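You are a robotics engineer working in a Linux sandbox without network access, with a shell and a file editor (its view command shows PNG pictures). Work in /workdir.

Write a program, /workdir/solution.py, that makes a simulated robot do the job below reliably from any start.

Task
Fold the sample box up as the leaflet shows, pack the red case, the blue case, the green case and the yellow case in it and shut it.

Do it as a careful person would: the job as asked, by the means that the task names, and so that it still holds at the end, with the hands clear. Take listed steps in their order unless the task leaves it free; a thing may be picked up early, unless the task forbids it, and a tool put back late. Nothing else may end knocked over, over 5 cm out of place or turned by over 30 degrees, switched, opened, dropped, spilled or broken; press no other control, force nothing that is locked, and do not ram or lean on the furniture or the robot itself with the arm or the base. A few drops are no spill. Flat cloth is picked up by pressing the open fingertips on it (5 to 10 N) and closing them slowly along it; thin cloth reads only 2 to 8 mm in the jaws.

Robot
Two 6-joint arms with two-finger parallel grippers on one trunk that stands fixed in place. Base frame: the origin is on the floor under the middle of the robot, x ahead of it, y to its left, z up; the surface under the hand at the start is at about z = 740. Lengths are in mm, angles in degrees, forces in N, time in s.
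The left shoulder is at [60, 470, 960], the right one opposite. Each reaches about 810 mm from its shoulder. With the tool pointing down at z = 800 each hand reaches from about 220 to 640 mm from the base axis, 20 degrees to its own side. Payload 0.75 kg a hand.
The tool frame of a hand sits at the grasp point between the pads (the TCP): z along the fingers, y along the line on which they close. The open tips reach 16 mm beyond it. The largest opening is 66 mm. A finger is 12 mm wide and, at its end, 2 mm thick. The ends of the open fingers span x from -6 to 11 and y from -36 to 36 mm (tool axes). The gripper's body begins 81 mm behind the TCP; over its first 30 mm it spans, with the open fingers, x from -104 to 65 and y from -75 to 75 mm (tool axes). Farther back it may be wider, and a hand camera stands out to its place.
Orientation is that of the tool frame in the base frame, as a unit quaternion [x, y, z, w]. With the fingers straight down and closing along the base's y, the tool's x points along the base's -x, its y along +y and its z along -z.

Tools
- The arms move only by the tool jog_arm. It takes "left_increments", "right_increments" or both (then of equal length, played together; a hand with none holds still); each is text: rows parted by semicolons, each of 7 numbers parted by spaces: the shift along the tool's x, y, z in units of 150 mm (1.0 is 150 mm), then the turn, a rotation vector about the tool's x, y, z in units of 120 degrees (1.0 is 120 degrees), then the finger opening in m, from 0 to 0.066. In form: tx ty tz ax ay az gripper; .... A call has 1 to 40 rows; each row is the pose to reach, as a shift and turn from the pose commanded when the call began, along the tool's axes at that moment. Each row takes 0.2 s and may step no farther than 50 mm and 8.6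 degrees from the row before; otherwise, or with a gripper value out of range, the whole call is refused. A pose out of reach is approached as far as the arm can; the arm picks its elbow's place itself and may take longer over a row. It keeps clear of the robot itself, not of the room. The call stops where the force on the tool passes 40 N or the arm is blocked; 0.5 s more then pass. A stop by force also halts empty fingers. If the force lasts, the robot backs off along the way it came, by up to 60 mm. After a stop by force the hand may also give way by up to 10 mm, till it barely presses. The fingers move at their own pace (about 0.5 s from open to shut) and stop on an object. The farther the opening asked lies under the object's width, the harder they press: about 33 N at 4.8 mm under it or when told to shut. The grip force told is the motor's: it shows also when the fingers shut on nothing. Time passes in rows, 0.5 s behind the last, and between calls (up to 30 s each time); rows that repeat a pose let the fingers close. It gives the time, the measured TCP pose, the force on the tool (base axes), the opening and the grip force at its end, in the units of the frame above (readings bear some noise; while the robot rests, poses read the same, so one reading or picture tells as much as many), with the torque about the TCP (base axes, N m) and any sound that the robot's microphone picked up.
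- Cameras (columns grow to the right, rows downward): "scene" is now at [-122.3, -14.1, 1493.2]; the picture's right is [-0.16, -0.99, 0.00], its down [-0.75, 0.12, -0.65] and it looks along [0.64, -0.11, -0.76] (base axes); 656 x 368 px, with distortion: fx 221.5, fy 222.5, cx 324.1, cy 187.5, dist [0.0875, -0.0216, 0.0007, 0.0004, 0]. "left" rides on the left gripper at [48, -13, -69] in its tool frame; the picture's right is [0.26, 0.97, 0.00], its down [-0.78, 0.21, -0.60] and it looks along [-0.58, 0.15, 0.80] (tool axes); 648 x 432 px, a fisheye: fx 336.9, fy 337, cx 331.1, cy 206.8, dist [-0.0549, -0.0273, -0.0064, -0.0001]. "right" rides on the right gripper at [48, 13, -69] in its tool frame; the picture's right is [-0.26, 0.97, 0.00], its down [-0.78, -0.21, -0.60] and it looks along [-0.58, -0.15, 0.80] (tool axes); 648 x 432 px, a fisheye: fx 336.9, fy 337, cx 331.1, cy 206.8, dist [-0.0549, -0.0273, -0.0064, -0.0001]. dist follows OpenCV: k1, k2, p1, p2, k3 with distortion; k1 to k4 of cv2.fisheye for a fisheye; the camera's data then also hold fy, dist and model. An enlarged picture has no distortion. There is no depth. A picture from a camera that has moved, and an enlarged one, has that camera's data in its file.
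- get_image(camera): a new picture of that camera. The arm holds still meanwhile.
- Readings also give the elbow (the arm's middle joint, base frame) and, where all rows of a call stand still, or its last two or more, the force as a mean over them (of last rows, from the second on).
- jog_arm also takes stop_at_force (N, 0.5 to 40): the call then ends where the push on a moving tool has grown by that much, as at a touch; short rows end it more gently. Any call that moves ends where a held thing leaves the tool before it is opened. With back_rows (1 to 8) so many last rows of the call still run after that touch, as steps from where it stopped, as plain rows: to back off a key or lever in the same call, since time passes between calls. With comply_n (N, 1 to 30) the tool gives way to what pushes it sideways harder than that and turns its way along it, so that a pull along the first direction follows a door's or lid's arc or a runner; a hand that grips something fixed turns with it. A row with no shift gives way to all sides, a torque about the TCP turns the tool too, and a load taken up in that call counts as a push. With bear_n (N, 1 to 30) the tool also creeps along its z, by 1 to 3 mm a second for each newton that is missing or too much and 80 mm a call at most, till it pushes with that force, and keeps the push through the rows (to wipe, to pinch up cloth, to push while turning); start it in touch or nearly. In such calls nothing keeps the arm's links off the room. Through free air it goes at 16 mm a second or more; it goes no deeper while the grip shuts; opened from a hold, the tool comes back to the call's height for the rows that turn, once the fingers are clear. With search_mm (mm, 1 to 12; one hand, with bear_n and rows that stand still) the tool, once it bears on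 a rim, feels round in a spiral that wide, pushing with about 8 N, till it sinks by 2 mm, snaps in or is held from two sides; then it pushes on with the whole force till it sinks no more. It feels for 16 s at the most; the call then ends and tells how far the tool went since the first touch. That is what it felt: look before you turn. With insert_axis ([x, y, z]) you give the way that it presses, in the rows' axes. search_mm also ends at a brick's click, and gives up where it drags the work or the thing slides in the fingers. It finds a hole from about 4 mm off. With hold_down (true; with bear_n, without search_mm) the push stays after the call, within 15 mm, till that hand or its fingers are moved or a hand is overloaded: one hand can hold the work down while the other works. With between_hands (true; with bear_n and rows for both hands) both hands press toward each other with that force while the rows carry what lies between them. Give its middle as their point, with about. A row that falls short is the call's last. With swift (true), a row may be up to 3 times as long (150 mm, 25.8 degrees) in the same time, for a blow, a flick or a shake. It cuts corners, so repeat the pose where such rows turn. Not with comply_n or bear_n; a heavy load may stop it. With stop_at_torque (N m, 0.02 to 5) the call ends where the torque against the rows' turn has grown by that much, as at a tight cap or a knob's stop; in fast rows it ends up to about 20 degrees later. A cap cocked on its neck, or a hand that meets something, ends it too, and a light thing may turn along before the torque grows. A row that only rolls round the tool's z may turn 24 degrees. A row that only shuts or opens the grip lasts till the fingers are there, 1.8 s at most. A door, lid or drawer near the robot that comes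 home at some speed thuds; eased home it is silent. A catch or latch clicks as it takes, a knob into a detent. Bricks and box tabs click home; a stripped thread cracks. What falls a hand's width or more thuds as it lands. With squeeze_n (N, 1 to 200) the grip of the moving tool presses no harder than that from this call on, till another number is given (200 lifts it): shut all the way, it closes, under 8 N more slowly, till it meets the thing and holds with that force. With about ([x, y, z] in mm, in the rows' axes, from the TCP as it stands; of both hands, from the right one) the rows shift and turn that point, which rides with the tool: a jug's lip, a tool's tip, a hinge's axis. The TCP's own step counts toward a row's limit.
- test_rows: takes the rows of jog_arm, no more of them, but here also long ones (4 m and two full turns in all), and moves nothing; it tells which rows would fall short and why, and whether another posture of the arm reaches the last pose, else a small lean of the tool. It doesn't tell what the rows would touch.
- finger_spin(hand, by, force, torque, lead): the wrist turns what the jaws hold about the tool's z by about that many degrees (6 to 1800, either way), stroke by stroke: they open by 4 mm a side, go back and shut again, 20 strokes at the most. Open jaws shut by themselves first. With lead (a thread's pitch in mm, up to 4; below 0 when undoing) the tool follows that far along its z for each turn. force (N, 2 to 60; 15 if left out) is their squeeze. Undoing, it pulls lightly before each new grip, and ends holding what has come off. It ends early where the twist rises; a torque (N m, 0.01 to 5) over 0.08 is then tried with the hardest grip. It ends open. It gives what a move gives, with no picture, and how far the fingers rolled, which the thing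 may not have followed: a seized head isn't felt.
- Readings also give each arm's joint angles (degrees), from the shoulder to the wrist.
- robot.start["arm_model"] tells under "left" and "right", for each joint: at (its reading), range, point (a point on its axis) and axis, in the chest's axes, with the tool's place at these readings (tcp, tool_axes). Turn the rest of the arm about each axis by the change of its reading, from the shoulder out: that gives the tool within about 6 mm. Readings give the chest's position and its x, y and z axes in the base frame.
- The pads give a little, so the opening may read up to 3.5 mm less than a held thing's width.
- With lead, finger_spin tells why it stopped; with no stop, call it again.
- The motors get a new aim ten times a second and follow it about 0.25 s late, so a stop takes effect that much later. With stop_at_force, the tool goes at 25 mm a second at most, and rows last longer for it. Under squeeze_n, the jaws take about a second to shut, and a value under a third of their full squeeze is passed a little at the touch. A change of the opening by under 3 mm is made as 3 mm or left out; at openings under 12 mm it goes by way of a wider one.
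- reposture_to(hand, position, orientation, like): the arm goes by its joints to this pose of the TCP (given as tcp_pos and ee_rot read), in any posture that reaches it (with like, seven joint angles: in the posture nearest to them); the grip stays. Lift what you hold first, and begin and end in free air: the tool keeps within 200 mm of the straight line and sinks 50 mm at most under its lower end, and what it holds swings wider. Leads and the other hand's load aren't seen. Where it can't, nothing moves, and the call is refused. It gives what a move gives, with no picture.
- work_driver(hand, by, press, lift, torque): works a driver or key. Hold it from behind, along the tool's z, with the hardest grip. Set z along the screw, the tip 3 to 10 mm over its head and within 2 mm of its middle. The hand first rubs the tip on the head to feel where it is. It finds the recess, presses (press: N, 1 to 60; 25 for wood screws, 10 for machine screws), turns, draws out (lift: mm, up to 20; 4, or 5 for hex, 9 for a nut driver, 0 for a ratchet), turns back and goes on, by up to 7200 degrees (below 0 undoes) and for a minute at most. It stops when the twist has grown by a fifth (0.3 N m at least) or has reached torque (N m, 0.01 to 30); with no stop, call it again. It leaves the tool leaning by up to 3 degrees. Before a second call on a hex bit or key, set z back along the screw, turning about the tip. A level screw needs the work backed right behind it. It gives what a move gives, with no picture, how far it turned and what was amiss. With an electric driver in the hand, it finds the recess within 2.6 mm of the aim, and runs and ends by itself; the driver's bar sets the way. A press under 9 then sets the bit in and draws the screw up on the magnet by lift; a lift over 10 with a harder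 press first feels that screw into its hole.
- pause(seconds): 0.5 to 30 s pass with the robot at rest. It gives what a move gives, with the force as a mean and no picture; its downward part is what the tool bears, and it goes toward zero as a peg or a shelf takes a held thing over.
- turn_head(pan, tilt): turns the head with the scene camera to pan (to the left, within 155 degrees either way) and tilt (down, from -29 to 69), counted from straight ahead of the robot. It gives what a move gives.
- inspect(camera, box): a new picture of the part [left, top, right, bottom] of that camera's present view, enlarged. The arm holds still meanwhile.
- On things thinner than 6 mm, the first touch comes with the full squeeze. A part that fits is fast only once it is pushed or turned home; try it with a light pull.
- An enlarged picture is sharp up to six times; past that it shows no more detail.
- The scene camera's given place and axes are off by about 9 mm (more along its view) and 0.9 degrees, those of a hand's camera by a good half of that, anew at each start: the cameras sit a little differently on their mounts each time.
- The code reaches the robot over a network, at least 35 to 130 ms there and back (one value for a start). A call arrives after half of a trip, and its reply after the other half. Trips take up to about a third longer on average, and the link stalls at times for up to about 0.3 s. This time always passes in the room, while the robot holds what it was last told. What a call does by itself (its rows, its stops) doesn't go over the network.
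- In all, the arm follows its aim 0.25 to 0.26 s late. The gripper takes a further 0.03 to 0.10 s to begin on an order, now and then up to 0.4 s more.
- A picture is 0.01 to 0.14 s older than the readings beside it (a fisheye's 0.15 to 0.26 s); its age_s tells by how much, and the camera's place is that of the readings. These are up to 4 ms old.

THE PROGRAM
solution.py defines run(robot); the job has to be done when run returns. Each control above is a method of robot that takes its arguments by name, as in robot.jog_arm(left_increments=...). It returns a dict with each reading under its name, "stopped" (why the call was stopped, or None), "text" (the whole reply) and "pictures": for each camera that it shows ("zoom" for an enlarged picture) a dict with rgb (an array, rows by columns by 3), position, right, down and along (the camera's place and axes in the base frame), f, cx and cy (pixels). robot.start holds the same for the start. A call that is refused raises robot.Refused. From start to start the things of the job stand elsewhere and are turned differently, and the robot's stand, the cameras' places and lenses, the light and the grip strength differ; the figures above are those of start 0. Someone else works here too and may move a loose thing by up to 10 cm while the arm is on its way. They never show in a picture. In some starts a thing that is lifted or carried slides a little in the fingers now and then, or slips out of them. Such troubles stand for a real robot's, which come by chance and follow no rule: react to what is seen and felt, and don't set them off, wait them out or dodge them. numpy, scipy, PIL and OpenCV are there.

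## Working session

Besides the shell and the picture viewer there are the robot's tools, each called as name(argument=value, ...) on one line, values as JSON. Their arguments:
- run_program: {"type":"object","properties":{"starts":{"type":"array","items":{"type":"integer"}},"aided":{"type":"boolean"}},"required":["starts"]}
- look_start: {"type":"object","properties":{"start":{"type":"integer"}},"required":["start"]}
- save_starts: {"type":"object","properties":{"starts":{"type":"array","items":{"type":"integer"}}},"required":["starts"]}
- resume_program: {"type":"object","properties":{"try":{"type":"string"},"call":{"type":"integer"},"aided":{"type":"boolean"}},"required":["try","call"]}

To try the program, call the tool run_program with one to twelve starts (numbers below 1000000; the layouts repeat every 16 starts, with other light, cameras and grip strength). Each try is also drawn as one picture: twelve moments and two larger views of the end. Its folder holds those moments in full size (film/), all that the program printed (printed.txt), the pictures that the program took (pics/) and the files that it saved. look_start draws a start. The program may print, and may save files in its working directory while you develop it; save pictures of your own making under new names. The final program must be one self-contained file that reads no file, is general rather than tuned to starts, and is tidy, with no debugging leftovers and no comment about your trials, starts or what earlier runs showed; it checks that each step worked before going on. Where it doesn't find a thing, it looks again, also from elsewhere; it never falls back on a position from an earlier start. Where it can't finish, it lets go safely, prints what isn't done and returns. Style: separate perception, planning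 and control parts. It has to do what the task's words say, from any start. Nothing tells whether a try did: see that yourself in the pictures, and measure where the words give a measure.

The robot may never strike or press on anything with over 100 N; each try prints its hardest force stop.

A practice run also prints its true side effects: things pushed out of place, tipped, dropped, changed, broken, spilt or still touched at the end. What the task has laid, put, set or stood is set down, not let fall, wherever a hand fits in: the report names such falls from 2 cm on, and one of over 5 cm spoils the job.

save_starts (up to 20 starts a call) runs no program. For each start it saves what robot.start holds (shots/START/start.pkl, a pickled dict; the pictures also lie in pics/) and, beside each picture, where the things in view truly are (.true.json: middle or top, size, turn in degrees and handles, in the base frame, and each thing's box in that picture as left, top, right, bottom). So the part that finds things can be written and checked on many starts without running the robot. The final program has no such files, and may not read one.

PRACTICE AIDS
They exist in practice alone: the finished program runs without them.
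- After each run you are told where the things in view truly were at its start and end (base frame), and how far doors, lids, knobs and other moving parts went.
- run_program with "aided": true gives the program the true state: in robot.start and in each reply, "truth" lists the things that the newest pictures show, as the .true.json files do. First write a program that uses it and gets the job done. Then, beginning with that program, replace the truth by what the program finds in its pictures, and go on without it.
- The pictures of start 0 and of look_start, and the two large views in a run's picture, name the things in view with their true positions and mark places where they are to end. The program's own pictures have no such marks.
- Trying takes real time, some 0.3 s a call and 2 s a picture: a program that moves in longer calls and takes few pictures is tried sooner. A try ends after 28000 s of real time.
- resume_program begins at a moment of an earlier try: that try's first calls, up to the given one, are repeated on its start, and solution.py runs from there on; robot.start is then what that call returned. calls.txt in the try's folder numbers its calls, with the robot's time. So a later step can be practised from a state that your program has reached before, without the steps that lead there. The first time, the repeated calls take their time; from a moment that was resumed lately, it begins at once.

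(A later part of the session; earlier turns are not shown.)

```bash
cd /workdir; ls; ls runs | tail -30; cat dev/harness.py; cat dev/full.py
```

```text
build.py
built.py
built_135.py
dev
geo0.py
geo1.py
look.png
m1.png
m2.png
out.txt
pics
rect.png
runs
s.png
shots
solution.py
src
src_078
src_089
src_100
src_117
src_124
src_132
src_135
src_old
start0
true_poses.npy
124_start70
124_start71
125_start71
126_start71
127_start71
128_start66
129_start64
130_start64
131_start64
132_start72
132_start73
132_start74
132_start75
132_start76
132_start77
132_start79
132_start94
133_start79
134_start66
134_start72
135_start100
135_start101
135_start102
135_start103
135_start104
135_start111
135_start96
135_start97
135_start98
135_start99
import sys, os, pickle, time, builtins, traceback
sys.path.insert(0,'/workdir/src')
from skills import *
np.set_printoptions(precision=1, suppress=True, linewidth=170)
OUT=open('out.txt','w')
def log(*a): builtins._print(*[round(float(v),2) if isinstance(v,(float,np.floating)) else v for v in a],file=OUT,flush=True)
if not hasattr(builtins,'_print'): builtins._print=builtins.print
builtins.print=log
TRUE={'front wall':'front','wall top':'top','inner wall':'inner','back wall':'back','lid':'lid','lid flap':'flap'}
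for w,t in (('left','-'),('right','+')):
    TRUE.update({w+' side':'side'+t,w+' front ear':'front ear'+t,w+' back ear':'back ear'+t,w+' lid wing':'wing'+t})
class Proxy:
    def __init__(s,robot,n=0): s.r=robot; s.n=n; s.start=robot.start; s.Refused=robot.Refused; s.truth={}; s.fresh={}; s.note(robot.start); s.hist=[]
    def note(s,r):
        s.fresh={}
        for t in r.get('truth',[]): s.truth[t['name']]=t; s.fresh[t['name']]=t
    def __getattr__(s,k):
        f=getattr(s.r,k)
        def g(**kw):
            s.n+=1; r=f(**kw); s.note(r); return r
        return g
    def angles(s): return {TRUE[n[11:]]:round(t['now'],1) for n,t in s.fresh.items() if n[11:] in TRUE and n.startswith('sample box')}
    def box(s):
        t=s.fresh.get('sample box'); return t and (t['centre'],t['yaw'],t['tilt'])
def checkpoint(c,name):
    r=c.robot; c.robot=c.motion.robot=None
    for p in [getattr(c,'overview',None),*c.estimate.lenses.values()]:
        if p: p['rgb']=np.zeros((*p['rgb'].shape[:2],0),'u1')
    pickle.dump((c,r.n),open(f'cp_{name}.pkl','wb')); c.robot=c.motion.robot=r
    if not name.isdigit(): log('CHECKPOINT',name,'call',r.n)
def restore(robot,path):
    c,n=pickle.load(open('/workdir/runs/'+path,'rb')); c.robot=c.motion.robot=Proxy(robot,n); CELL.append(c)
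    c.estimate.__dict__.setdefault('lift',dict.fromkeys(SIDE,0.0))
    c.estimate.__dict__.setdefault('lenses',{h:robot.start['pictures'].get(h) for h in SIDE} if 'pictures' in robot.start else {})
    c.estimate.__dict__.setdefault('offsets',np.zeros(12))
    for h in c.hands.values(): h.__dict__.setdefault('touches',0)
    for k in ('searched','astray'): c.__dict__.setdefault(k,{})
    c.__dict__.setdefault('made',collections.Counter()); c.__dict__.setdefault('drawings',[])
    return c
CELL=[]
def _expect(self,hinge,angle,spread):
    i=self.ANGLES.start+HINGES.index(hinge); self.reset(slice(i,i+1),angle,[spread])
Estimate.expect=_expect
SHOTS=[]
def shot(c,label='',cam='scene',pts=None):
    if cam=='scene': pic=c.zoom(c.corners() if pts is None else pts,8)
    else: pic=c.picture(cam)
    im=cv2.resize((255*(pic['rgb']/255)**.75).astype('u1'),(520,320),interpolation=cv2.INTER_AREA).copy(); cv2.putText(im,label,(5,18),0,.55,(255,255,0),2); SHOTS.append(im)
    S=SHOTS[-9:]; S=S+[im*0]*(-len(S)%3)
    cv2.imwrite('sheet.png',np.vstack([np.hstack(S[i:i+3]) for i in range(0,len(S),3)])[...,::-1])
def state(c,h,label=''):
    H=c.hands[h]; B=inverse(c.estimate.box)
    log(label,h,'tip',apply(B,H.tip),'goal',apply(B@H.goal,TIP),'F',B[:3,:3]@H.felt,'w',H.width,{k:v for k,v in c.robot.angles().items() if abs(v)>.25},c.robot.box())
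def guarded(f):
    def run(robot):
        try: f(robot)
        except Exception: log(traceback.format_exc())
        if CELL: checkpoint(CELL[-1],'end')
    return run
def sync(c,label='',show=False):
    """box pose from the scene camera, hinge angles from the truth"""
    est=c.estimate
    pic=c.zoom(c.corners(),10)
    for n,t in c.robot.truth.items():
        if n[11:] in TRUE and n.startswith('sample box'): est.expect(TRUE[n[11:]],t['now'],0.05)
    est.box_may_have_moved(8,3)
    r=est.see_box('scene',pic,c.solids(),(24,16,10,6,4,3,3))
    print('sync',label,int(r[0]),r[1],est.x[est.BOX],c.robot.box(),' '.join('%s:%d'%(k.replace('front ear','fe').replace('back ear','be'),round(v)) for k,v in est.angles.items() if abs(v)>1.6))
    if show: keep(pic,label)
    return est.box
def keep(pic,label):
    im=cv2.resize((255*(pic['rgb']/255)**.75).astype('u1'),(520,320),interpolation=cv2.INTER_AREA).copy(); cv2.putText(im,label,(5,18),0,.55,(255,255,0),2); SHOTS.append(im)
    S=SHOTS[-9:]; S=S+[im*0]*(-len(S)%3)
    cv2.imwrite('sheet.png',np.vstack([np.hstack(S[i:i+3]) for i in range(0,len(S),3)])[...,::-1])
def cheat(c):
    b=c.robot.truth['sample box']; c.estimate.reset(c.estimate.BOX,(b['centre'][0]+4,b['centre'][1]+1,b['yaw']),(3,3,1))
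SERVO=[]
_take=Motion.take
def take(self,reply):
    _take(self,reply)
    for n,h in self.hands.items():
        if h.command is not None and not reply.get('stopped'): SERVO.append((n,h.command.copy(),h.read.copy(),h.felt.copy(),vec(*reply[n+'_moment']),vec(*reply[n+'_joint angles'])))
    return reply
WATCH=[]
def peek(c,names):
    c.zoom(c.corners(names),2); A=c.robot.angles()
    return {n:A.get(n) for n in names} if len(names)<2 else [A.get(n) for n in names]+[c.robot.box() and c.robot.box()[0][:2]]
def note(c,stroke,run):
    H=c.hands[stroke.hand]; C=inverse(c.estimate.box@stroke.frame)
    print('  ',stroke.hand[0],run,'tip',apply(C,H.tip),'off',apply(C,H.tip)-apply(C@H.goal,TIP),'F',C[:3,:3]@H.felt,'w',H.width,c.motion.reply[stroke.hand+'_grasp_force'],c.motion.reply.get('heard') or '',peek(c,WATCH) if WATCH else '')
DATA=[]
GROUPS=(['side+','front ear+','back ear+'],['front','top','inner'],['side-','front ear-','back ear-'],['back','lid','wing+','wing-','flap'])
def true_angles(c): return {TRUE[n[11:]]:t['now'] for n,t in c.robot.truth.items() if n[11:] in TRUE and n.startswith('sample box')}
def record(c,cam,pic,hinges,hand):
    est=c.estimate
    DATA.append(dict(cam=cam,n=c.robot.n,pic={k:v for k,v in pic.items() if k!='rgb'},hinges=hinges,hand=hand,x=est.x.copy(),cov=est.cov.copy(),solids=c.solids()+(c.drawings if cam=='scene' else []),
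        angles=true_angles(c),box=c.robot.truth.get('sample box'),offsets=est.offsets.copy(),cases=dict(c.room.cases),tools={h.name:(h.read,h.width) for h in c.hands.values()}))
    pickle.dump((DATA,est.mount,c.gains),open('data.pkl','wb'))
def short(A): return ' '.join('%s:%d'%(k.replace('front ear','fe').replace('back ear','be'),round(v)) for k,v in A.items() if abs(v)>1.6)
_view=Cell.view
def view(c,name,points):
    V=_view(c,name,points); record(c,name,V.whole,*getattr(c,'asked',((),False))); return V
_init=View.__init__
def vinit(s,name,picture,*a): _init(s,name,picture,*a); s.whole=picture
View.__init__=vinit
def observe(c,*hinges,place_only=False):
    est=c.estimate; c.asked=(hinges,place_only)
    if hinges:
        for names in GROUPS: c.zoom(c.corners(names),2)
    t0=time.process_time()
    Cell.observe(c,*hinges,place_only=place_only)
    if 'sample box' not in c.robot.truth: return
    b=c.robot.truth['sample box']; t=vec(*b['centre'][:2],b['yaw'])
    if not hasattr(c,'bias'): c.bias=est.x[est.BOX]-t
    A=true_angles(c); E=est.angles; d=est.x[est.BOX]-t-c.bias
    old=getattr(c,'said',{}); ch=[k for k,v in A.items() if (abs(v-E[k])>4 and (abs(v-old.get(k,(0,0))[0])>2.5 or abs(E[k]-old.get(k,(0,0))[1])>2.5)) or k in hinges or ('front' in hinges and ('side' in k or 'front ear' in k))]
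    if hinges or not place_only or np.abs(d*(1,1,2)).max()>3:
        print('aim ' if place_only else 'sync',c.robot.n,est.x[est.BOX].round(),'err',d,('tilt %.0f'%b['tilt'])*(b['tilt']>1),' '.join('%s:%.0f/%.0f'%(k.replace('front ear','fe').replace('back ear','be'),E[k],A[k]) for k in ch)); c.said={**old,**{k:(A[k],E[k]) for k in ch}}
    if len(c.parked())==2: checkpoint(c,str(c.robot.n))
def dev(c):
    c.__class__=Job; Job.note=note; Job.observe=observe; Job.view=view
    return c
def watch(*n): WATCH[:]=n
def go(c,first=None,last=None):
    names=[n for n,_ in c.steps()]
    for name,step in c.steps()[names.index(first) if first else 0:names.index(last)+1 if last else None]:
        print('==',name,'t',c.motion.reply['time_s']); step(); checkpoint(c,name.replace(' ','_'))
def again(c,task):
    """the worker and holder of a task that the hands are at"""
    def near(strokes,way): return min(strokes,key=lambda s:sum(gap_between(c.estimate.box@way(s).tool,c.hands[s.hand].goal)))
    h=near(task.holders,lambda s:s.runs['press'][-1])
    return min((s for s in task.workers if s.hand!=h.hand),key=lambda s:min(sum(gap_between(c.estimate.box@w.tool,c.hands[s.hand].goal)) for r in s.runs.values() for w in r)),h
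def each(c,w,run,**o):
    for k in range(len(w.runs[run])): c.do(w,run,part=slice(k,k+1),**o)
def restore_any(robot,name):
    import glob
    best=[]
    start=os.getcwd(); 
    for k,p in enumerate(sorted(glob.glob(f'/workdir/runs/*/cp_{name}.pkl'),reverse=True)[:14]):
        try: c,n=pickle.load(open(p,'rb'))
        except Exception: continue
        r=c.motion.reply
        best.append((0.01*k+abs(r['time_s']-robot.start['time_s'])+sum(np.abs(np.array(r[h+'_tcp_pos'])-robot.start[h+'_tcp_pos']).sum() for h in SIDE),p[14:]))
    best.sort(); log('restored',best[:2]); return restore(robot,best[0][1])
def adopt(robot,path,call):
    """an earlier checkpoint, brought up to a later moment at which both hands are parked"""
    c=dev(restore(robot,path)); c.robot.n=call; est=c.estimate
    for h in SIDE: c.hands[h].take(robot.start); c.motion.reposture(h,park_pose(h))
    c.motion.run({h:[Way(park_pose(h),66)] for h in SIDE})
    for names in GROUPS: c.zoom(c.corners(names),2)
    c.zoom(c.corners(),2)
    for n,a in true_angles(c).items(): est.expect(n,a,0.05)
    b=c.robot.truth['sample box']; est.x[est.BOX]=vec(*b['centre'][:2],b['yaw'])+c.bias
    c.observe(); return c
import sys; sys.path.insert(0,'/workdir/dev')
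from harness import *
@guarded
def run(robot):
    c=dev(Job(Proxy(robot))); CELL.append(c); c.survey(); checkpoint(c,'survey'); go(c)
```

```bash
cd /workdir; wc -l src/*; cat src/skills.py | sed -n 1,520p
```

```text
      0 src/__pycache__
     93 src/armmodel.py
    133 src/boxmodel.py
    221 src/control.py
    114 src/geom.py
      6 src/head.txt
     16 src/main.py
    702 src/plan.py
    674 src/skills.py
    202 src/track.py
    490 src/vision.py
     15 src/work.py
   2666 total
from plan import *
import sys  # dev

# ======================================================================================
# Skills
# ======================================================================================


TABLE = block((190, 800), (-560, 560), (TABLE_Z,))


def around(xy, size):
    return block(xy[0] + vec(-size, size), xy[1] + vec(-size, size), (TABLE_Z + CASE_HEIGHT,))


class Cell:
    """The robot, and what its cameras tell."""

    def __init__(self, robot):
        self.robot = robot
        self.estimate = Estimate(robot.start)
        self.motion = Motion(robot, self.estimate)
        self.hands = self.motion.hands
        self.gains = {}
        self.room = Room(None, {})
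        self.drawings = []
        self.searched = {}      # the poses of cases that a search has found, until they are taken
        self.astray = {}        # where a case that has to be looked for has left the hand

    def solids(self):
        return [s for h in self.hands.values() for s in arm_solids(h.name, h.tool, h.width)]

    def picture(self, camera):
        return self.robot.get_image(camera=camera)["pictures"][camera]

    def zoom(self, points, margin=6, name="scene"):
        """An enlarged picture that holds these points of the base frame."""
        whole = self.overview if name == "scene" else self.estimate.hand_view(name, self.hands[name].read)
        pixels = project(whole, apply(inverse(self.estimate.camera(name, whole)), points))
        size = vec(*whole["rgb"].shape[1::-1])
        low = np.clip(pixels.min(0) - margin, 0, size - 60)
        high = np.clip(pixels.max(0) + margin, low + 60, size)
        return self.robot.inspect(camera=name, box=[int(v) for v in (*low, *high)])["pictures"]["zoom"]

    def parked(self):
        return [name for name, hand in self.hands.items() if gap_between(hand.goal, park_pose(name))[0] < 1]

    def corners(self, names=PANELS):
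        poses = panel_poses(self.estimate.angles)
        return np.vstack([apply(self.estimate.box @ poses[n], np.c_[PANELS[n][3], np.zeros(len(PANELS[n][3]))])
                          for n in names])

    def find_box(self):
        """Find the flat blank, whichever way round it lies. The head stays where it has seen it from."""
        est = self.estimate
        prior = est.x.copy(), est.cov.copy()
        middle = vec(0, (FLAP_END_V + INNER_END_V) / 2, 0)
        for pan, tilt in ((0, 55), (0, 48), (15, 55), (-15, 55)):
            est.x, est.cov = prior[0].copy(), prior[1].copy()
            self.robot.turn_head(pan=pan, tilt=tilt)
            self.overview = self.picture("scene")
            place = find_blank(self.overview, est.camera("scene", self.overview), self.solids())
            est.reset(est.BOX, place, (30, 30, 5))
            zoom = self.zoom(self.corners(), 10)
            for guess in (place, vec(*apply(on_table(*place), 2 * middle)[:2], wrap(place[2] + 180))):
                est.x, est.cov = prior[0].copy(), prior[1].copy()
                est.reset(est.BOX, guess, (30, 30, 5))
                fitting, _ = est.see_box("scene", zoom, self.solids(), (20, 14, 10, 6, 4, 3, 3))
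                print("blank", place, fitting)  # dev
                if fitting > 130:
                    self.gains["scene"] = colour_gains(zoom, est.camera("scene", zoom), est.box)
                    self.first_yaw = est.x[est.BOX][2]
                    return
        raise Failed("the flat box is not to be seen")

    def look_at_table(self):
        """Find the cases, and the first time also whatever else stands on the table."""
        picture = self.zoom(TABLE)
        camera = self.estimate.camera("scene", picture)
        clear = clear_view(picture, camera, self.solids(), 2)
        found = {colour: find_case(picture, camera, self.gains["scene"], colour, clear) for colour in CASE_SPOTS}
        self.room.cases = self.searched | {colour: case for colour, case in found.items()
                                           if case is not None and lies_flat(self.searched.get(colour, case))}
        if self.room.distances is None:
            known = [self.corners([name]) for name in PANELS]
            known += [apply(case, case_block(0, 20, 48)) for case in self.room.cases.values()]
            self.room.distances = find_obstacles(picture, camera, clear, known)
            card = card_evidence(picture["rgb"] * self.gains["scene"], clear)[..., 0] > 0
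            self.drawings = find_drawings(picture, camera, card, self.room.distances)

    def view(self, name, points):
        picture = self.zoom(points, 13, name)
        camera = self.estimate.camera(name, picture)
        hiding = self.solids() + [apply(case, case_block(0, 22, 44)) for case in self.room.cases.values()]
        hiding += self.drawings if name == "scene" else []
        return View(name, picture, camera, self.gains[name], clear_view(picture, camera, hiding, 4), points)

    def observe(self, *hinges, place_only=False):
        """Look where the box lies now and how it is folded; these hinges have been worked on."""
        est = self.estimate
        for _ in range(4):
            before = est.state
            guesses = likely_states(before, hinges[0]) if hinges else [before]
            points = np.vstack([state_corners(guess) for guess in guesses])
            fit = BoxFit([self.view(name, points) for name in ["scene"] + self.parked()], before)
            est.state = fit.place(before) if place_only else fit.solve(guesses, hinges)
            if np.abs(est.state - before)[:3] @ (1, 1, 3) < 16:
                break
        if len(self.parked()) == 2:
            self.look_at_table()

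    def see_case(self, colour, hand):
        picture = self.picture(hand)
        camera = self.estimate.camera(hand, picture)
        return find_case(picture, camera, self.gains[hand], colour, clear_view(picture, camera, self.solids(), 2),
                         self.room.cases[colour][:2, 3])

    def case_view(self, colour, name, points):
        picture = self.zoom(points, 4, name)
        camera = self.estimate.camera(name, picture)
        others = [apply(case, case_block(0, 21, 44)) for case in self.room.without([colour]).cases.values()]
        return CaseView(picture, camera, self.gains[name], colour, clear_view(picture, camera, self.solids() + others, 1))


class Hands(Cell):
    """Moves of the hands that every step is made of."""

    def room_at(self, hand, tool, opening, gap=12, cases=()):
        """By how many mm a hand at this pose is farther from the box, the cases and the room than it has to be."""
        points = hand_points(hand, tool, opening)
        return min(box_clearance(apply(inverse(self.estimate.box), points), self.estimate.angles) - gap,
                   apply(tool, BODY_POINTS[hand])[:, 2].min() - TABLE_Z - 8,
                   self.room.clearance(np.eye(4)[None], Shadow(points - TABLE_Z * UP, lambda p: p[:, :2]))[0] - 4,
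                   *(case_clearance(points, case) - 5 for case in cases))

    def travel(self, hand, tool, grip=None, height=110, pace=46, **options):
        other = next(h for h in self.hands.values() if h.name != hand)
        others = arm_points(other.name, other.tool, other.width)
        opening = max(self.hands[hand].width, grip or 0)

        def room_at(T):
            return min(self.room_at(hand, T, opening), arms_apart(others, arm_points(hand, T, opening)) - 28)
        poses = find_route(hand, self.hands[hand].goal, tool, height, room_at)
        self.motion.move(hand, Way(poses[0], pace=25), *[Way(T, grip, pace=pace) for T in poses[1:-1]],
                         Way(poses[-1], grip, pace=25), free=True, **options)

    def park(self, *hands):
        for hand in hands or sorted(SIDE, key=lambda h: -self.hands[h].tip[2]):
            if gap_between(self.hands[hand].goal, park_pose(hand))[0] > 1:
                self.travel(hand, park_pose(hand), WIDE_OPEN)

    def retreat(self):
        """Let go and get both hands clear, wherever they were stopped."""
        for _ in range(4):
            with contextlib.suppress(Stopped):
                for hand in self.hands.values():
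                    self.motion.reposture(hand.name, raised(hand.read, 8))
                for hand in self.hands.values():
                    if hand.tip[2] < TABLE_Z + 110:
                        opening = min(hand.width + 12, WIDE_OPEN)
                        self.motion.move(hand.name, Way(hand.goal, opening, rest=3), Way(hand.goal @ pose((0, 0, -45)), pace=8))
                return self.park()
        raise Failed("the hands are caught")

    def calibrate(self, hand):
        """Look at the flat blank from several sides, to learn where the hand and its camera truly are.
        False if the pictures do not match."""
        est, s = self.estimate, SIDE[hand]
        views = [((0, 20 + 40 * s, 45), 20, 0), ((0, 30 * s, 110), 10, 60), ((0, 60 + 60 * s, 120), 15, -60),
                 ((-20, 60 + 130 * s, 90), -10, 0), ((20, 60 * s, 100), 30, 0),
                 ((0, 60, 160), 10, 30), ((0, 60 + 90 * s, 150), 0, -30), ((0, 90 * s, 140), 20, 0)]
        matched = 0
        for at, lean, roll in views:
            p = apply(est.box, at)
            p[0] = np.clip(p[0], 300, 440)
            poses = [tip_at(p, leaning(bearing(hand, p), lean + more, roll)) for more in (0, 10, 20, 30)]
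            T = next((T for T in poses if joint_margin(hand, T) > 3 and self.room_at(hand, T, WIDE_OPEN) > 0), None)
            if T is None or matched == 4:
                continue
            self.travel(hand, T, WIDE_OPEN, height=90)
            picture = self.picture(hand)
            if hand in self.gains:
                matched += est.match_box(hand, picture, self.solids(), (40, 30, 20, 12, 8, 5, 3, 3) if matched < 2 else (16, 10, 6, 3, 3))
            else:
                est.see_fingers(hand, picture, self.hands[hand].width)
                self.gains[hand] = colour_gains(picture, est.camera(hand, picture), est.box)
        self.park(hand)
        return matched >= 2

    def survey(self):
        """Find the blank and calibrate both hands on it; all over again if it is moved meanwhile."""
        est = self.estimate
        prior = est.x.copy(), est.cov.copy()
        for hand in SIDE:
            self.motion.reposture(hand, park_pose(hand))
        for _ in range(4):
            est.x, est.cov, self.gains, self.room = prior[0].copy(), prior[1].copy(), {}, Room(None, {})
            self.find_box()
            self.look_at_table()
            calibrated = all(self.calibrate(hand) for hand in SIDE)
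            state = est.state
            moved = BoxFit([self.view("scene", state_corners(state))], state).place(state) - state
            print("moved", calibrated, moved[:3])  # dev
            if calibrated and np.abs(moved[:3]) @ (1, 1, 3) < 12:
                self.room.distances = None
                self.look_at_table()
                est.state = BoxFit([self.view(hand, state_corners(state)) for hand in SIDE], state).aim(state)
                return
        raise Failed("the hands' cameras do not find the box")

    def approach(self, stroke):
        way = stroke.first.seen_from(self.estimate.box)
        self.travel(stroke.hand, way.tool, way.grip)

    def aim(self, stroke):
        """Look once more where the box is, and set the hand exactly at the stroke's start."""
        self.observe(place_only=True)
        self.motion.move(stroke.hand, stroke.first.seen_from(self.estimate.box), free=True)
        self.motion.settle(stroke.hand)

    def do(self, stroke, *runs, push=0.0, **options):
        """Play runs of a stroke, with a force (base axes) on top of the planned one."""
        for run in runs:
            ways = [way.seen_from(self.estimate.box) for way in stroke.runs[run]]
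            for way in ways:
                way.force += push
            self.motion.move(stroke.hand, *ways, **options)
            self.note(stroke, run)  # dev


class Handling(Hands):
    """Moving the cases and the box."""

    def packed(self):
        """The poses in the box frame of the cases that lie upright and well within it."""
        poses = {colour: inverse(self.estimate.box) @ case for colour, case in self.room.cases.items() if lies_flat(case)}
        return {colour: pose(CARD * UP) @ T for colour, T in poses.items()
                if not distance_to_block(apply(T, case_block())[:, :2], vec(-74, -57), vec(74, 62)).any()}

    def look_down_on(self, xy):
        """Bring a hand's camera over a point of the table. Gives the hand, or None."""
        options = [(hand, tip_at((*xy, TABLE_Z + 95), leaning(bearing(hand, (*xy, 0)), lean, roll)))
                   for lean in (0, 15, 30, 45) for hand in sorted(SIDE, key=lambda h: -SIDE[h] * xy[1]) for roll in (0, 180, 90, -90)]
        for hand, tool in options:
            if joint_margin(hand, tool) > 4 and self.room_at(hand, tool, WIDE_OPEN) > 0:
                self.travel(hand, tool, WIDE_OPEN)
                return hand
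        return None

    def search_case(self, colour):
        """Find a case whichever way up it lies: with the head's camera where it slipped and on the whole table,
        then with a hand's camera from above."""
        free = self.room.distances > 8
        places = [self.astray.pop(colour)] if colour in self.astray else []
        places.append(self.estimate.box[:2, 3])
        sightings = [self.case_view(colour, "scene", points).locate(free) for points in [around(xy, 160) for xy in places] + [TABLE]]
        print("   sightings", sightings)  # dev
        places = [xy for xy, area in sightings if area > 900] + [xy for xy, area in sightings if 150 < area <= 900] + places
        for xy in places + [vec(x, y) for x in (330, 560) for y in (-380, -130, 130, 380)]:
            from_head = self.case_view(colour, "scene", around(xy, 130))
            hand = self.look_down_on(xy)
            if hand:
                views = [from_head, self.case_view(colour, hand, around(xy, 75))]
                self.park(hand)
                near = np.hypot(MAP_X[:, None] - xy[0], MAP_Y - xy[1]) < 110
                case, area = max((fit_case(views, view.locate(free & near)[0]) for view in views), key=lambda fit: fit[1])
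                if area > 600:
                    if lies_flat(case):
                        case[2, 3] = TABLE_Z
                    self.room.cases[colour] = self.searched[colour] = case
                    return
        raise Failed(f"the {colour} case is not to be seen")

    def case_move(self, colour, case, targets):
        others = self.room.without([colour]).cases.values()

        def room_at(hand, tool, opening):
            return self.room_at(hand, tool, opening, 4, others)
        for opening in (62, 50):
            move = find_case_move(list(case_picks(case, opening, room_at)), targets(), room_at)
            if move:
                return *move, opening
        return None

    def carry(self, colour, targets):
        """Take a case to the first of the targets() that a hand can take it to. False if there is none."""
        case = self.room.cases[colour]
        move = self.case_move(colour, case, targets)
        if move is None:
            return False
        name, planned, put, opening = move
        hand = self.hands[name]
        self.travel(name, planned @ pose((0, 0, -60)), opening)
        seen = self.searched.pop(colour) if colour in self.searched else self.see_case(colour, name)
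        if seen is not None and np.linalg.norm(seen[:2, 3] - case[:2, 3]) < 20:
            turned = wrap(heading(seen[:, 0]) - heading(case[:, 0]), 90)
            pick = pose(seen[:3, 3], rz(turned)) @ pose(-case[:3, 3]) @ planned
            self.motion.move(name, Way(pick @ pose((0, 0, -28))), free=True)
            self.motion.settle(name)
            self.motion.move(name, Way(pick, pace=8))
            self.motion.move(name, Way(pick, 0, rest=6), squeeze_n=200)
            print("   grip", colour, name, hand.width, hand.tip - apply(pick, TIP), lean_of(pick), lean_of(put))  # dev
            if abs(hand.width - CASE_WIDTH + 1) < 4:
                self.set_down(colour, hand, put)
                if not upright(put @ inverse(planned) @ case):
                    self.astray[colour] = hand.tip[:2]
            self.motion.move(name, Way(hand.goal, min(hand.width + 12, WIDE_OPEN), rest=4), Way(hand.goal @ pose((0, 0, -28)), pace=8))
        self.park()
        self.observe()
        return True

    def set_down(self, colour, hand, put):
        try:
            self.travel(hand.name, raised(put, 62), height=70, pace=30, carrying=True)
            self.motion.move(hand.name, Way(raised(put, 24), pace=12), free=True, carrying=True)
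            self.motion.settle(hand.name, carrying=True)
            self.motion.move(hand.name, Way(put, force=(0, 0, -3), pace=5, rest=1), carrying=True)
            print("   put", hand.width, hand.tip - apply(put, TIP), hand.felt)  # dev
        except Stopped:
            self.astray[colour] = hand.tip[:2]
            raise

    def set_aside(self, colour, taken=np.zeros((0, 2))):
        """Put a case down within easy reach, out of the way of the box and of the taken points. One that
        is not upright is turned as far toward that as one grip allows. False if no hand can take it."""
        places = spare_places(colour, self.estimate.box, np.vstack([taken, self.corners()[:, :2]]), self.room)

        def on_edge():
            edges = (place @ resting_case(90) for place in places[:8] + places[24::5])
            return (edge for edge in edges if self.case_move(colour, edge, lambda: places))
        ways = [lambda: places, on_edge, lambda: [place @ resting_case(180) for place in places]]
        return any(self.carry(colour, targets) for targets in ways[:1 if upright(self.room.cases[colour]) else 3])

    def slide_box(self, target):
        """Press on the card and slide it. The hand that it turns about presses lightly, so as not to brake it."""
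        est = self.estimate
        ends = np.array([est.box, target])
        choices = (task.choice(ends, self.room, 2) for task in slide_tasks(est.angles, self.packed().values()))
        strokes = [stroke for stroke in next(filter(None, choices), ()) if stroke]
        if not strokes:
            raise Failed("no hand can slide the box")
        for stroke in strokes:
            self.approach(stroke)
            self.aim(stroke)
            self.do(stroke, "press")
        start, presses = est.box, {stroke.hand: stroke.runs["press"][0] for stroke in strokes}
        held = {name: apply(inverse(start), self.hands[name].tip) for name in presses}
        lengths = {name: np.linalg.norm(apply(target, held[name]) - self.hands[name].tip) for name in presses}
        wanted = {name: 5 + 10 * (length / max(lengths.values())) ** 2 for name, length in lengths.items()}
        forces, leads = dict(wanted), {name: np.zeros(3) for name in presses}

        def drag(box):
            self.motion.run({name: [Way(pose(leads[name]) @ box @ way.tool, force=-forces[name] * UP, pace=12)]
                             for name, way in presses.items()})
            for name in presses:
                forces[name] = np.clip(forces[name] + 0.6 * (wanted[name] - self.hands[name].felt[2]), 3, 24)
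            print("   slide", [(n[0], self.hands[n].felt, round(float(forces[n]))) for n in presses])  # dev
        for f in np.linspace(0, 1, int(max(lengths.values()) / 20) + 2):
            drag(blend(start, target, f))
        for _ in range(3):
            short = {name: (apply(target, held[name]) - self.hands[name].tip) * (1, 1, 0) for name in presses}
            if max(np.linalg.norm(v) for v in short.values()) < 3:
                break
            leads = {name: leads[name] + v for name, v in short.items()}
            drag(target)
        tips = [self.hands[name].tip for name in presses]
        marks = list(held.values())
        yaw = heading(tips[1] - tips[0]) - heading(marks[1] - marks[0]) if len(tips) > 1 else heading(start[:, 0])
        est.x[est.BOX] = (*(tips[0] - rz(yaw) @ marks[0])[:2], wrap(yaw))
        print("   slid to", est.x[est.BOX], "for", target[:2, 3], heading(target[:, 0]), len(tips), "hands")  # dev
        self.motion.run({name: [Way(est.box @ way.tool, force=(0, 0, -4)), Way(raised(est.box @ way.tool, 15), pace=5)]
                         for name, way in presses.items()})
        self.park()
        self.observe()

    def arrange(self, task, *later):
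        """The worker and the holder for a task. If need be, cases are put out of the way, and the box is
        moved to where the hands reach it, for the later tasks too."""
        for _ in range(20):
            box, angles, room = self.estimate.box, self.estimate.angles, self.room.without(self.packed())
            chosen = task.choice(box[None], room, 4)
            if chosen:
                taken = room.placed(box[None], chosen[0].shadow.low)[0]
                blockers = room.near(taken, 12)
            else:
                target = find_place(task, later, box, angles, room, self.first_yaw)
                way = np.vstack([slide_between(box, [target], f) for f in np.linspace(0.2, 1, 9)])
                rims = room.placed(way, blank_shadow(angles).low)
                taken = np.vstack(rims)
                blockers = room.near(taken, 8) + room.near(rims[-1], 20)
            if self.astray:
                self.search_case(next(iter(self.astray)))
            elif blockers:
                if not self.set_aside(blockers[0], taken):
                    raise Failed(f"no hand can take the {blockers[0]} case out of the way")
            elif chosen:
                return chosen
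            else:
                self.slide_box(target)
        raise Failed("the box would not go to where the hands reach it")


class Job(Handling):
    """The steps of the leaflet. Each is tried until the pictures show it done."""

    def until(self, what, done, step, tries, hinges=()):
        self.made = collections.Counter()       # the strokes of each kind that this step has taken
        for _ in range(tries):
            if done():
                return
            try:
                step()
                self.park()
            except Stopped:
                print("   STOP", sys.exc_info()[1])  # dev
                self.retreat()
            self.observe(*hinges)
        if not done():
            raise Failed(what)

    def angle(self, hinge):
        return self.estimate.angles[hinge]

    def crack(self, hinge, *later):
        """Start a flap that lies flat. The finger has met its edge once it has pushed the box along a little."""
        stroke, _ = self.arrange(crack_task(hinge), *later)
        est, hand = self.estimate, self.hands[stroke.hand]
        outward = (est.box @ stroke.frame)[:3, 0]
        self.approach(stroke)
        self.aim(stroke)
        self.do(stroke, "touch")
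        ease = 0.0
        for pull in np.arange(2, 12, 1.5):
            self.do(stroke, "draw", push=ease * UP - pull * outward)
            short = stroke.miss("draw", inverse(est.box) @ hand.tool)[0]
            if short < 0.5:
                break
            ease = max(ease + 0.7 * (hand.felt[2] - 13), 0)
        est.x[est.BOX] += min(short - 3, 0) * outward
        self.do(stroke, "press")
        hand.feel_table()
        push = np.clip(hand.felt[2] - 28, -9, 4) * UP
        self.do(stroke, "lift", push=push - 5 * outward, squeeze_n=(17, 24)[self.made["crack"] % 2])
        self.made["crack"] += 1
        self.do(stroke, "tilt", push=push, squeeze_n=10)
        self.do(stroke, "leave")

    def hold(self, holder):
        self.approach(holder)
        self.aim(holder)
        if "pinch" in holder.runs:
            self.do(holder, "reach")
            self.do(holder, "pinch", squeeze_n=15)
        self.do(holder, "press")
        if apply(holder.runs["press"][-1].tool, TIP)[2] < 10 and "pinch" not in holder.runs:
            self.hands[holder.hand].feel_table()

    def release(self, worker, holder):
        self.do(worker, "leave")
        self.park(worker.hand)
        self.do(holder, "leave")

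    def fold(self, task, *later):
        """Fold a part beyond its place and keep it there a while, so that the crease sets."""
        worker, holder = self.arrange(task, *later)
        self.hold(holder)
        self.approach(worker)
        self.aim(worker)
        self.do(worker, *(run for run in ("fold", "press") if run in worker.runs))
        self.motion.pause(6)
        self.made["fold"] += 1
        self.release(worker, holder)

    def fold_flap(self, hinge, *later):
        def step():
            if self.angle(hinge) < 11:
                self.crack(hinge, sweep_task(hinge, self.estimate.angles), *later)
            else:
                self.fold(sweep_task(hinge, self.estimate.angles), *later)

        def up():
            return self.angle(hinge) > FLAPS[hinge].enough - np.clip(self.made["fold"] - 2, 0, 5)
        self.until(f"the {hinge} is not up", up, step, 24, [hinge])

    def fold_ear(self, ear, *later):
        self.until(f"the {ear} is not in", lambda: self.angle(ear) > (70 if "front" in ear else 86),
                   lambda: self.fold(ear_task(ear, self.estimate.angles), *later), 4, [ear])

    def stand_front(self):
        sprung = [round(self.angle(hinge)) for hinge in ("front", "top", "inner")]
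        worker, holder = self.arrange(roll_task(*sprung) if sprung[0] > 20 else roll_task())
        self.hold(holder)
        self.approach(worker)
        self.aim(worker)
        self.do(worker, "stand", squeeze_n=200)
        return worker, holder

    def crease_top(self):
        worker, holder = self.stand_front()
        self.do(worker, "crease")
        self.motion.pause(3)
        self.do(worker, "back")
        self.park(worker.hand)
        self.do(holder, "leave")

    def square_side(self, side):
        """A side that leans out lifts its ear into the way of the inner wall."""
        stroke, _ = self.arrange(Task(square_strokes(side)), roll_task())
        self.approach(stroke)
        self.aim(stroke)
        self.do(stroke, "pinch", "leave", squeeze_n=200)
        self.park()
        self.observe(side)

    def roll_front(self):
        for side in ("side+", "side-"):
            if self.angle(side) < 83:
                self.square_side(side)
        worker, holder = self.stand_front()
        hand = self.hands[worker.hand]wc: src/__pycache__: Is a directory
```

```bash
cd /workdir; sed -n 520,680p src/skills.py; cat src/main.py; cat build.py; grep -n "# dev" src/*.py | grep -v "print("
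```

```text
        hand = self.hands[worker.hand]
        self.motion.clicks, self.pressed = 0, False
        self.do(worker, "roll")
        if worker.miss("roll", inverse(self.estimate.box) @ hand.tool)[2] > 12:
            print("   roll stuck")  # dev
            self.do(worker, "back")
            self.park(worker.hand)
            self.do(holder, "leave")
            return
        self.do(worker, "swing")
        self.lock_tabs(worker)
        self.release(worker, holder)

    def lock_tabs(self, stroke):
        self.do(stroke, "pinch", squeeze_n=200)
        for _ in range(2):
            if self.hands[stroke.hand].width > 10.5:
                self.do(stroke, "again")
        self.do(stroke, "drag", squeeze_n=10)
        for _ in range(2):
            if not self.motion.clicks:
                self.do(stroke, "rock", squeeze_n=200)

    def pinch_front(self):
        stroke, _ = self.arrange(Task(pinch_strokes()))
        self.approach(stroke)
        self.aim(stroke)
        self.do(stroke, "reach")
        self.lock_tabs(stroke)
        self.do(stroke, "leave")
        self.pressed = False

    def press_ridge(self):
        stroke, _ = self.arrange(Task(ridge_strokes()))
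        self.approach(stroke)
        self.aim(stroke)
        self.do(stroke, "press", "leave")
        self.seated, self.pressed = self.motion.clicks > 0, True

    def fold_front(self):
        def rolled():
            return self.angle("front") > 80 and self.angle("top") + self.angle("inner") > 165

        def step():
            if rolled():
                self.pinch_front() if self.pressed else self.press_ridge()
            elif self.angle("front") + self.angle("top") + self.angle("inner") < 8:
                self.crack("top", roll_task())
            elif self.angle("top") + self.angle("inner") < 48:
                self.crease_top()
            else:
                self.roll_front()
        self.seated = self.pressed = False
        self.until("the front wall is not locked", lambda: rolled() and self.seated, step, 20, ["front", "top", "inner"])

    def pack(self, colour, *later):
        def in_place():
            case = self.packed().get(colour)
            return case is not None and colour not in self.astray and (self.made["no grip"] or any(
                np.abs(apply(inverse(packed_pose(spot)) @ case, case_block())[:, :2]).max() < 30 for spot in CASE_SPOTS))

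        def step():
            if colour in self.astray:
                self.search_case(colour)
            elif colour not in self.room.cases:
                return self.search_case(colour)
            if lies_flat(self.room.cases[colour]):
                side = "left" if (inverse(self.estimate.box) @ self.room.cases[colour])[1, 3] > 0 else "right"
                self.arrange(Task(put_strokes(colour, side)), *later)
            if colour in self.room.cases and not (self.carry(colour, lambda: free_spots(colour, self.estimate.box, self.room))
                                                  or self.set_aside(colour)):
                self.made["no grip"] += 1
        self.until(f"the {colour} case is not packed", in_place, step, 10)

    def check_cases(self, *later):
        for colour in CASE_SPOTS:
            self.pack(colour, *later)

    def raise_back(self):
        """Lift the lid by its flap so that a finger gets under it, and stand the back wall up with it."""
        angles = self.estimate.angles
        holders = list(floor_strokes([{**angles, "back": back} for back in (60, 96)], self.packed().values()))
        scoop = Task(back_strokes(max(angles["back"], 4)), holders)
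        if angles["back"] < 3.5:
            worker, holder = self.arrange(Task(lift_strokes(angles["flap"], 40), holders), scoop, lid_task())
            self.hold(holder)
            self.approach(worker)
            self.aim(worker)
            self.do(worker, "pinch", "lift", squeeze_n=200)
        else:
            worker, holder = self.arrange(scoop, lid_task())
            self.hold(holder)
            self.approach(worker)
            self.aim(worker)
            self.do(worker, "fold")
            self.motion.pause(5)
        self.release(worker, holder)

    def lower_lid(self, hand):
        """Bring the lid to where the edge of its flap is just above the front wall: a few mm down at the most."""
        start, lowered = hand.goal, 0.0
        for _ in range(4):
            self.observe("back", "lid")
            short = 71 - (self.angle("back") + self.angle("lid") - 90)
            print("   lid short", short)  # dev
            before, lowered = lowered, np.clip(lowered + 1.3 * short, 0, 9)
            if abs(short) < 1.3 or lowered == before:
                return
            self.motion.move(hand.name, Way(raised(start, -lowered), force=hand.force, pace=2))

    def close_lid(self):
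        worker, holder = self.arrange(lid_task())
        lid, pusher = self.hands[worker.hand], self.hands[holder.hand]
        self.hold(holder)
        self.approach(worker)
        self.aim(worker)
        self.do(worker, "fold")
        self.do(holder, "off")
        self.do(worker, "low")
        self.lower_lid(lid)
        self.do(holder, "brace")
        height = lid.tip[2]
        for k in range(8):
            self.motion.move(lid.name, Way(raised(lid.goal, -4), force=(0, 0, -3), pace=2))
            self.note(worker, "tuck")  # dev
            if height - lid.tip[2] > 12:
                break
            if k >= 3:
                self.motion.move(pusher.name, Way(raised(pusher.goal, 5), force=pusher.force, pace=2))
        self.do(holder, "leave")
        for force in range(3, 16, 2):
            self.do(worker, "press", push=-force * UP)
            if worker.miss("press", inverse(self.estimate.box) @ lid.tool)[2] < 0:
                break
        self.motion.pause(5)
        self.do(worker, "leave")

    def shut_lid(self):
        def shut():
            return self.angle("back") > 82 and self.angle("back") + self.angle("lid") > 176
        self.until("the lid is not shut", shut, lambda: self.raise_back() if self.angle("back") < 25 else self.close_lid(),
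                   7, ["back", "lid", "flap"])

    def steps(self):
        sides = [crack_task("side-"), crack_task("side+")]
        front = [crack_task("top"), roll_task()]
        lid = [crack_task("wing-"), crack_task("wing+"), crack_task("flap"), lid_task()]
        return ([("side+", lambda: self.fold_flap("side+", sides[0], *front)),
                 ("side-", lambda: self.fold_flap("side-", *front))]
                + [(ear, lambda ear=ear: self.fold_ear(ear, *front)) for ear in ("back ear+", "back ear-", "front ear+", "front ear-")]
                + [("front", self.fold_front)]
                + [(colour, lambda colour=colour: self.pack(colour, *lid)) for colour in CASE_SPOTS]
                + [("checking the cases", lambda: self.check_cases(*lid))]
                + [(hinge, lambda k=k, hinge=hinge: self.fold_flap(hinge, *lid[k + 1:])) for k, hinge in enumerate(("wing-", "wing+", "flap"))]
                + [("checking the cases again", lambda: self.check_cases(lid_task())), ("lid", self.shut_lid)])
from skills import *


def run(robot):
    job = Job(robot)
    todo = [("looking round", job.survey)] + job.steps()
    try:
        while todo:
            todo[0][1]()
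            todo.pop(0)
    except (Failed, robot.Refused) as reason:
        print(f"Stopped: {reason}. Not done: {', '.join(name for name, _ in todo)}.")
        try:
            job.retreat()
        except (Failed, robot.Refused):
            print("The hands could not be taken clear.")
import re, ast, builtins, sys
parts=[]
for f in 'geom armmodel boxmodel vision track control work plan skills main'.split():
    L=[l for l in open(f'/workdir/src/{f}.py').read().split('\n') if not re.match(r'from \w+ import \*',l) and not l.endswith('# dev')]
    parts.append('\n'.join(L).strip('\n'))
text=open('/workdir/src/head.txt').read()+'\n\n\n'.join(parts)+'\n'
open('/workdir/built.py','w').write(text)
tree=ast.parse(text)
names=[n.id for n in ast.walk(tree) if isinstance(n,ast.Name) and isinstance(n.ctx,ast.Load)]+[n.attr for n in ast.walk(tree) if isinstance(n,ast.Attribute) and isinstance(n.ctx,ast.Load)]
defs=[n.name for n in ast.walk(tree) if isinstance(n,(ast.FunctionDef,ast.ClassDef))]+[n.id for n in ast.walk(tree) if isinstance(n,ast.Name) and isinstance(n.ctx,ast.Store)]+[n.attr for n in ast.walk(tree) if isinstance(n,ast.Attribute) and isinstance(n.ctx,ast.Store)]
print('unused:',sorted({d for d in defs if d not in names and not d.startswith('_') and d!='run'}))
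known=set(defs)|set(dir(builtins))|{a.arg for n in ast.walk(tree) if isinstance(n,ast.arguments) for a in n.args+n.kwonlyargs+[x for x in (n.vararg,n.kwarg) if x]}|{(a.asname or a.name) for n in ast.walk(tree) if isinstance(n,(ast.Import,ast.ImportFrom)) for a in n.names}|{n.name for n in ast.walk(tree) if isinstance(n,ast.ExceptHandler)}
print('unknown:',sorted({n.id for n in ast.walk(tree) if isinstance(n,ast.Name) and n.id not in known}))
print(len(text.split('\n')),'lines; longest',max(map(len,text.split('\n'))))
exec(compile(text,'built','exec'),{})
src/skills.py:2:import sys  # dev
src/skills.py:228:            self.note(stroke, run)  # dev
src/skills.py:644:            self.note(worker, "tuck")  # dev
```

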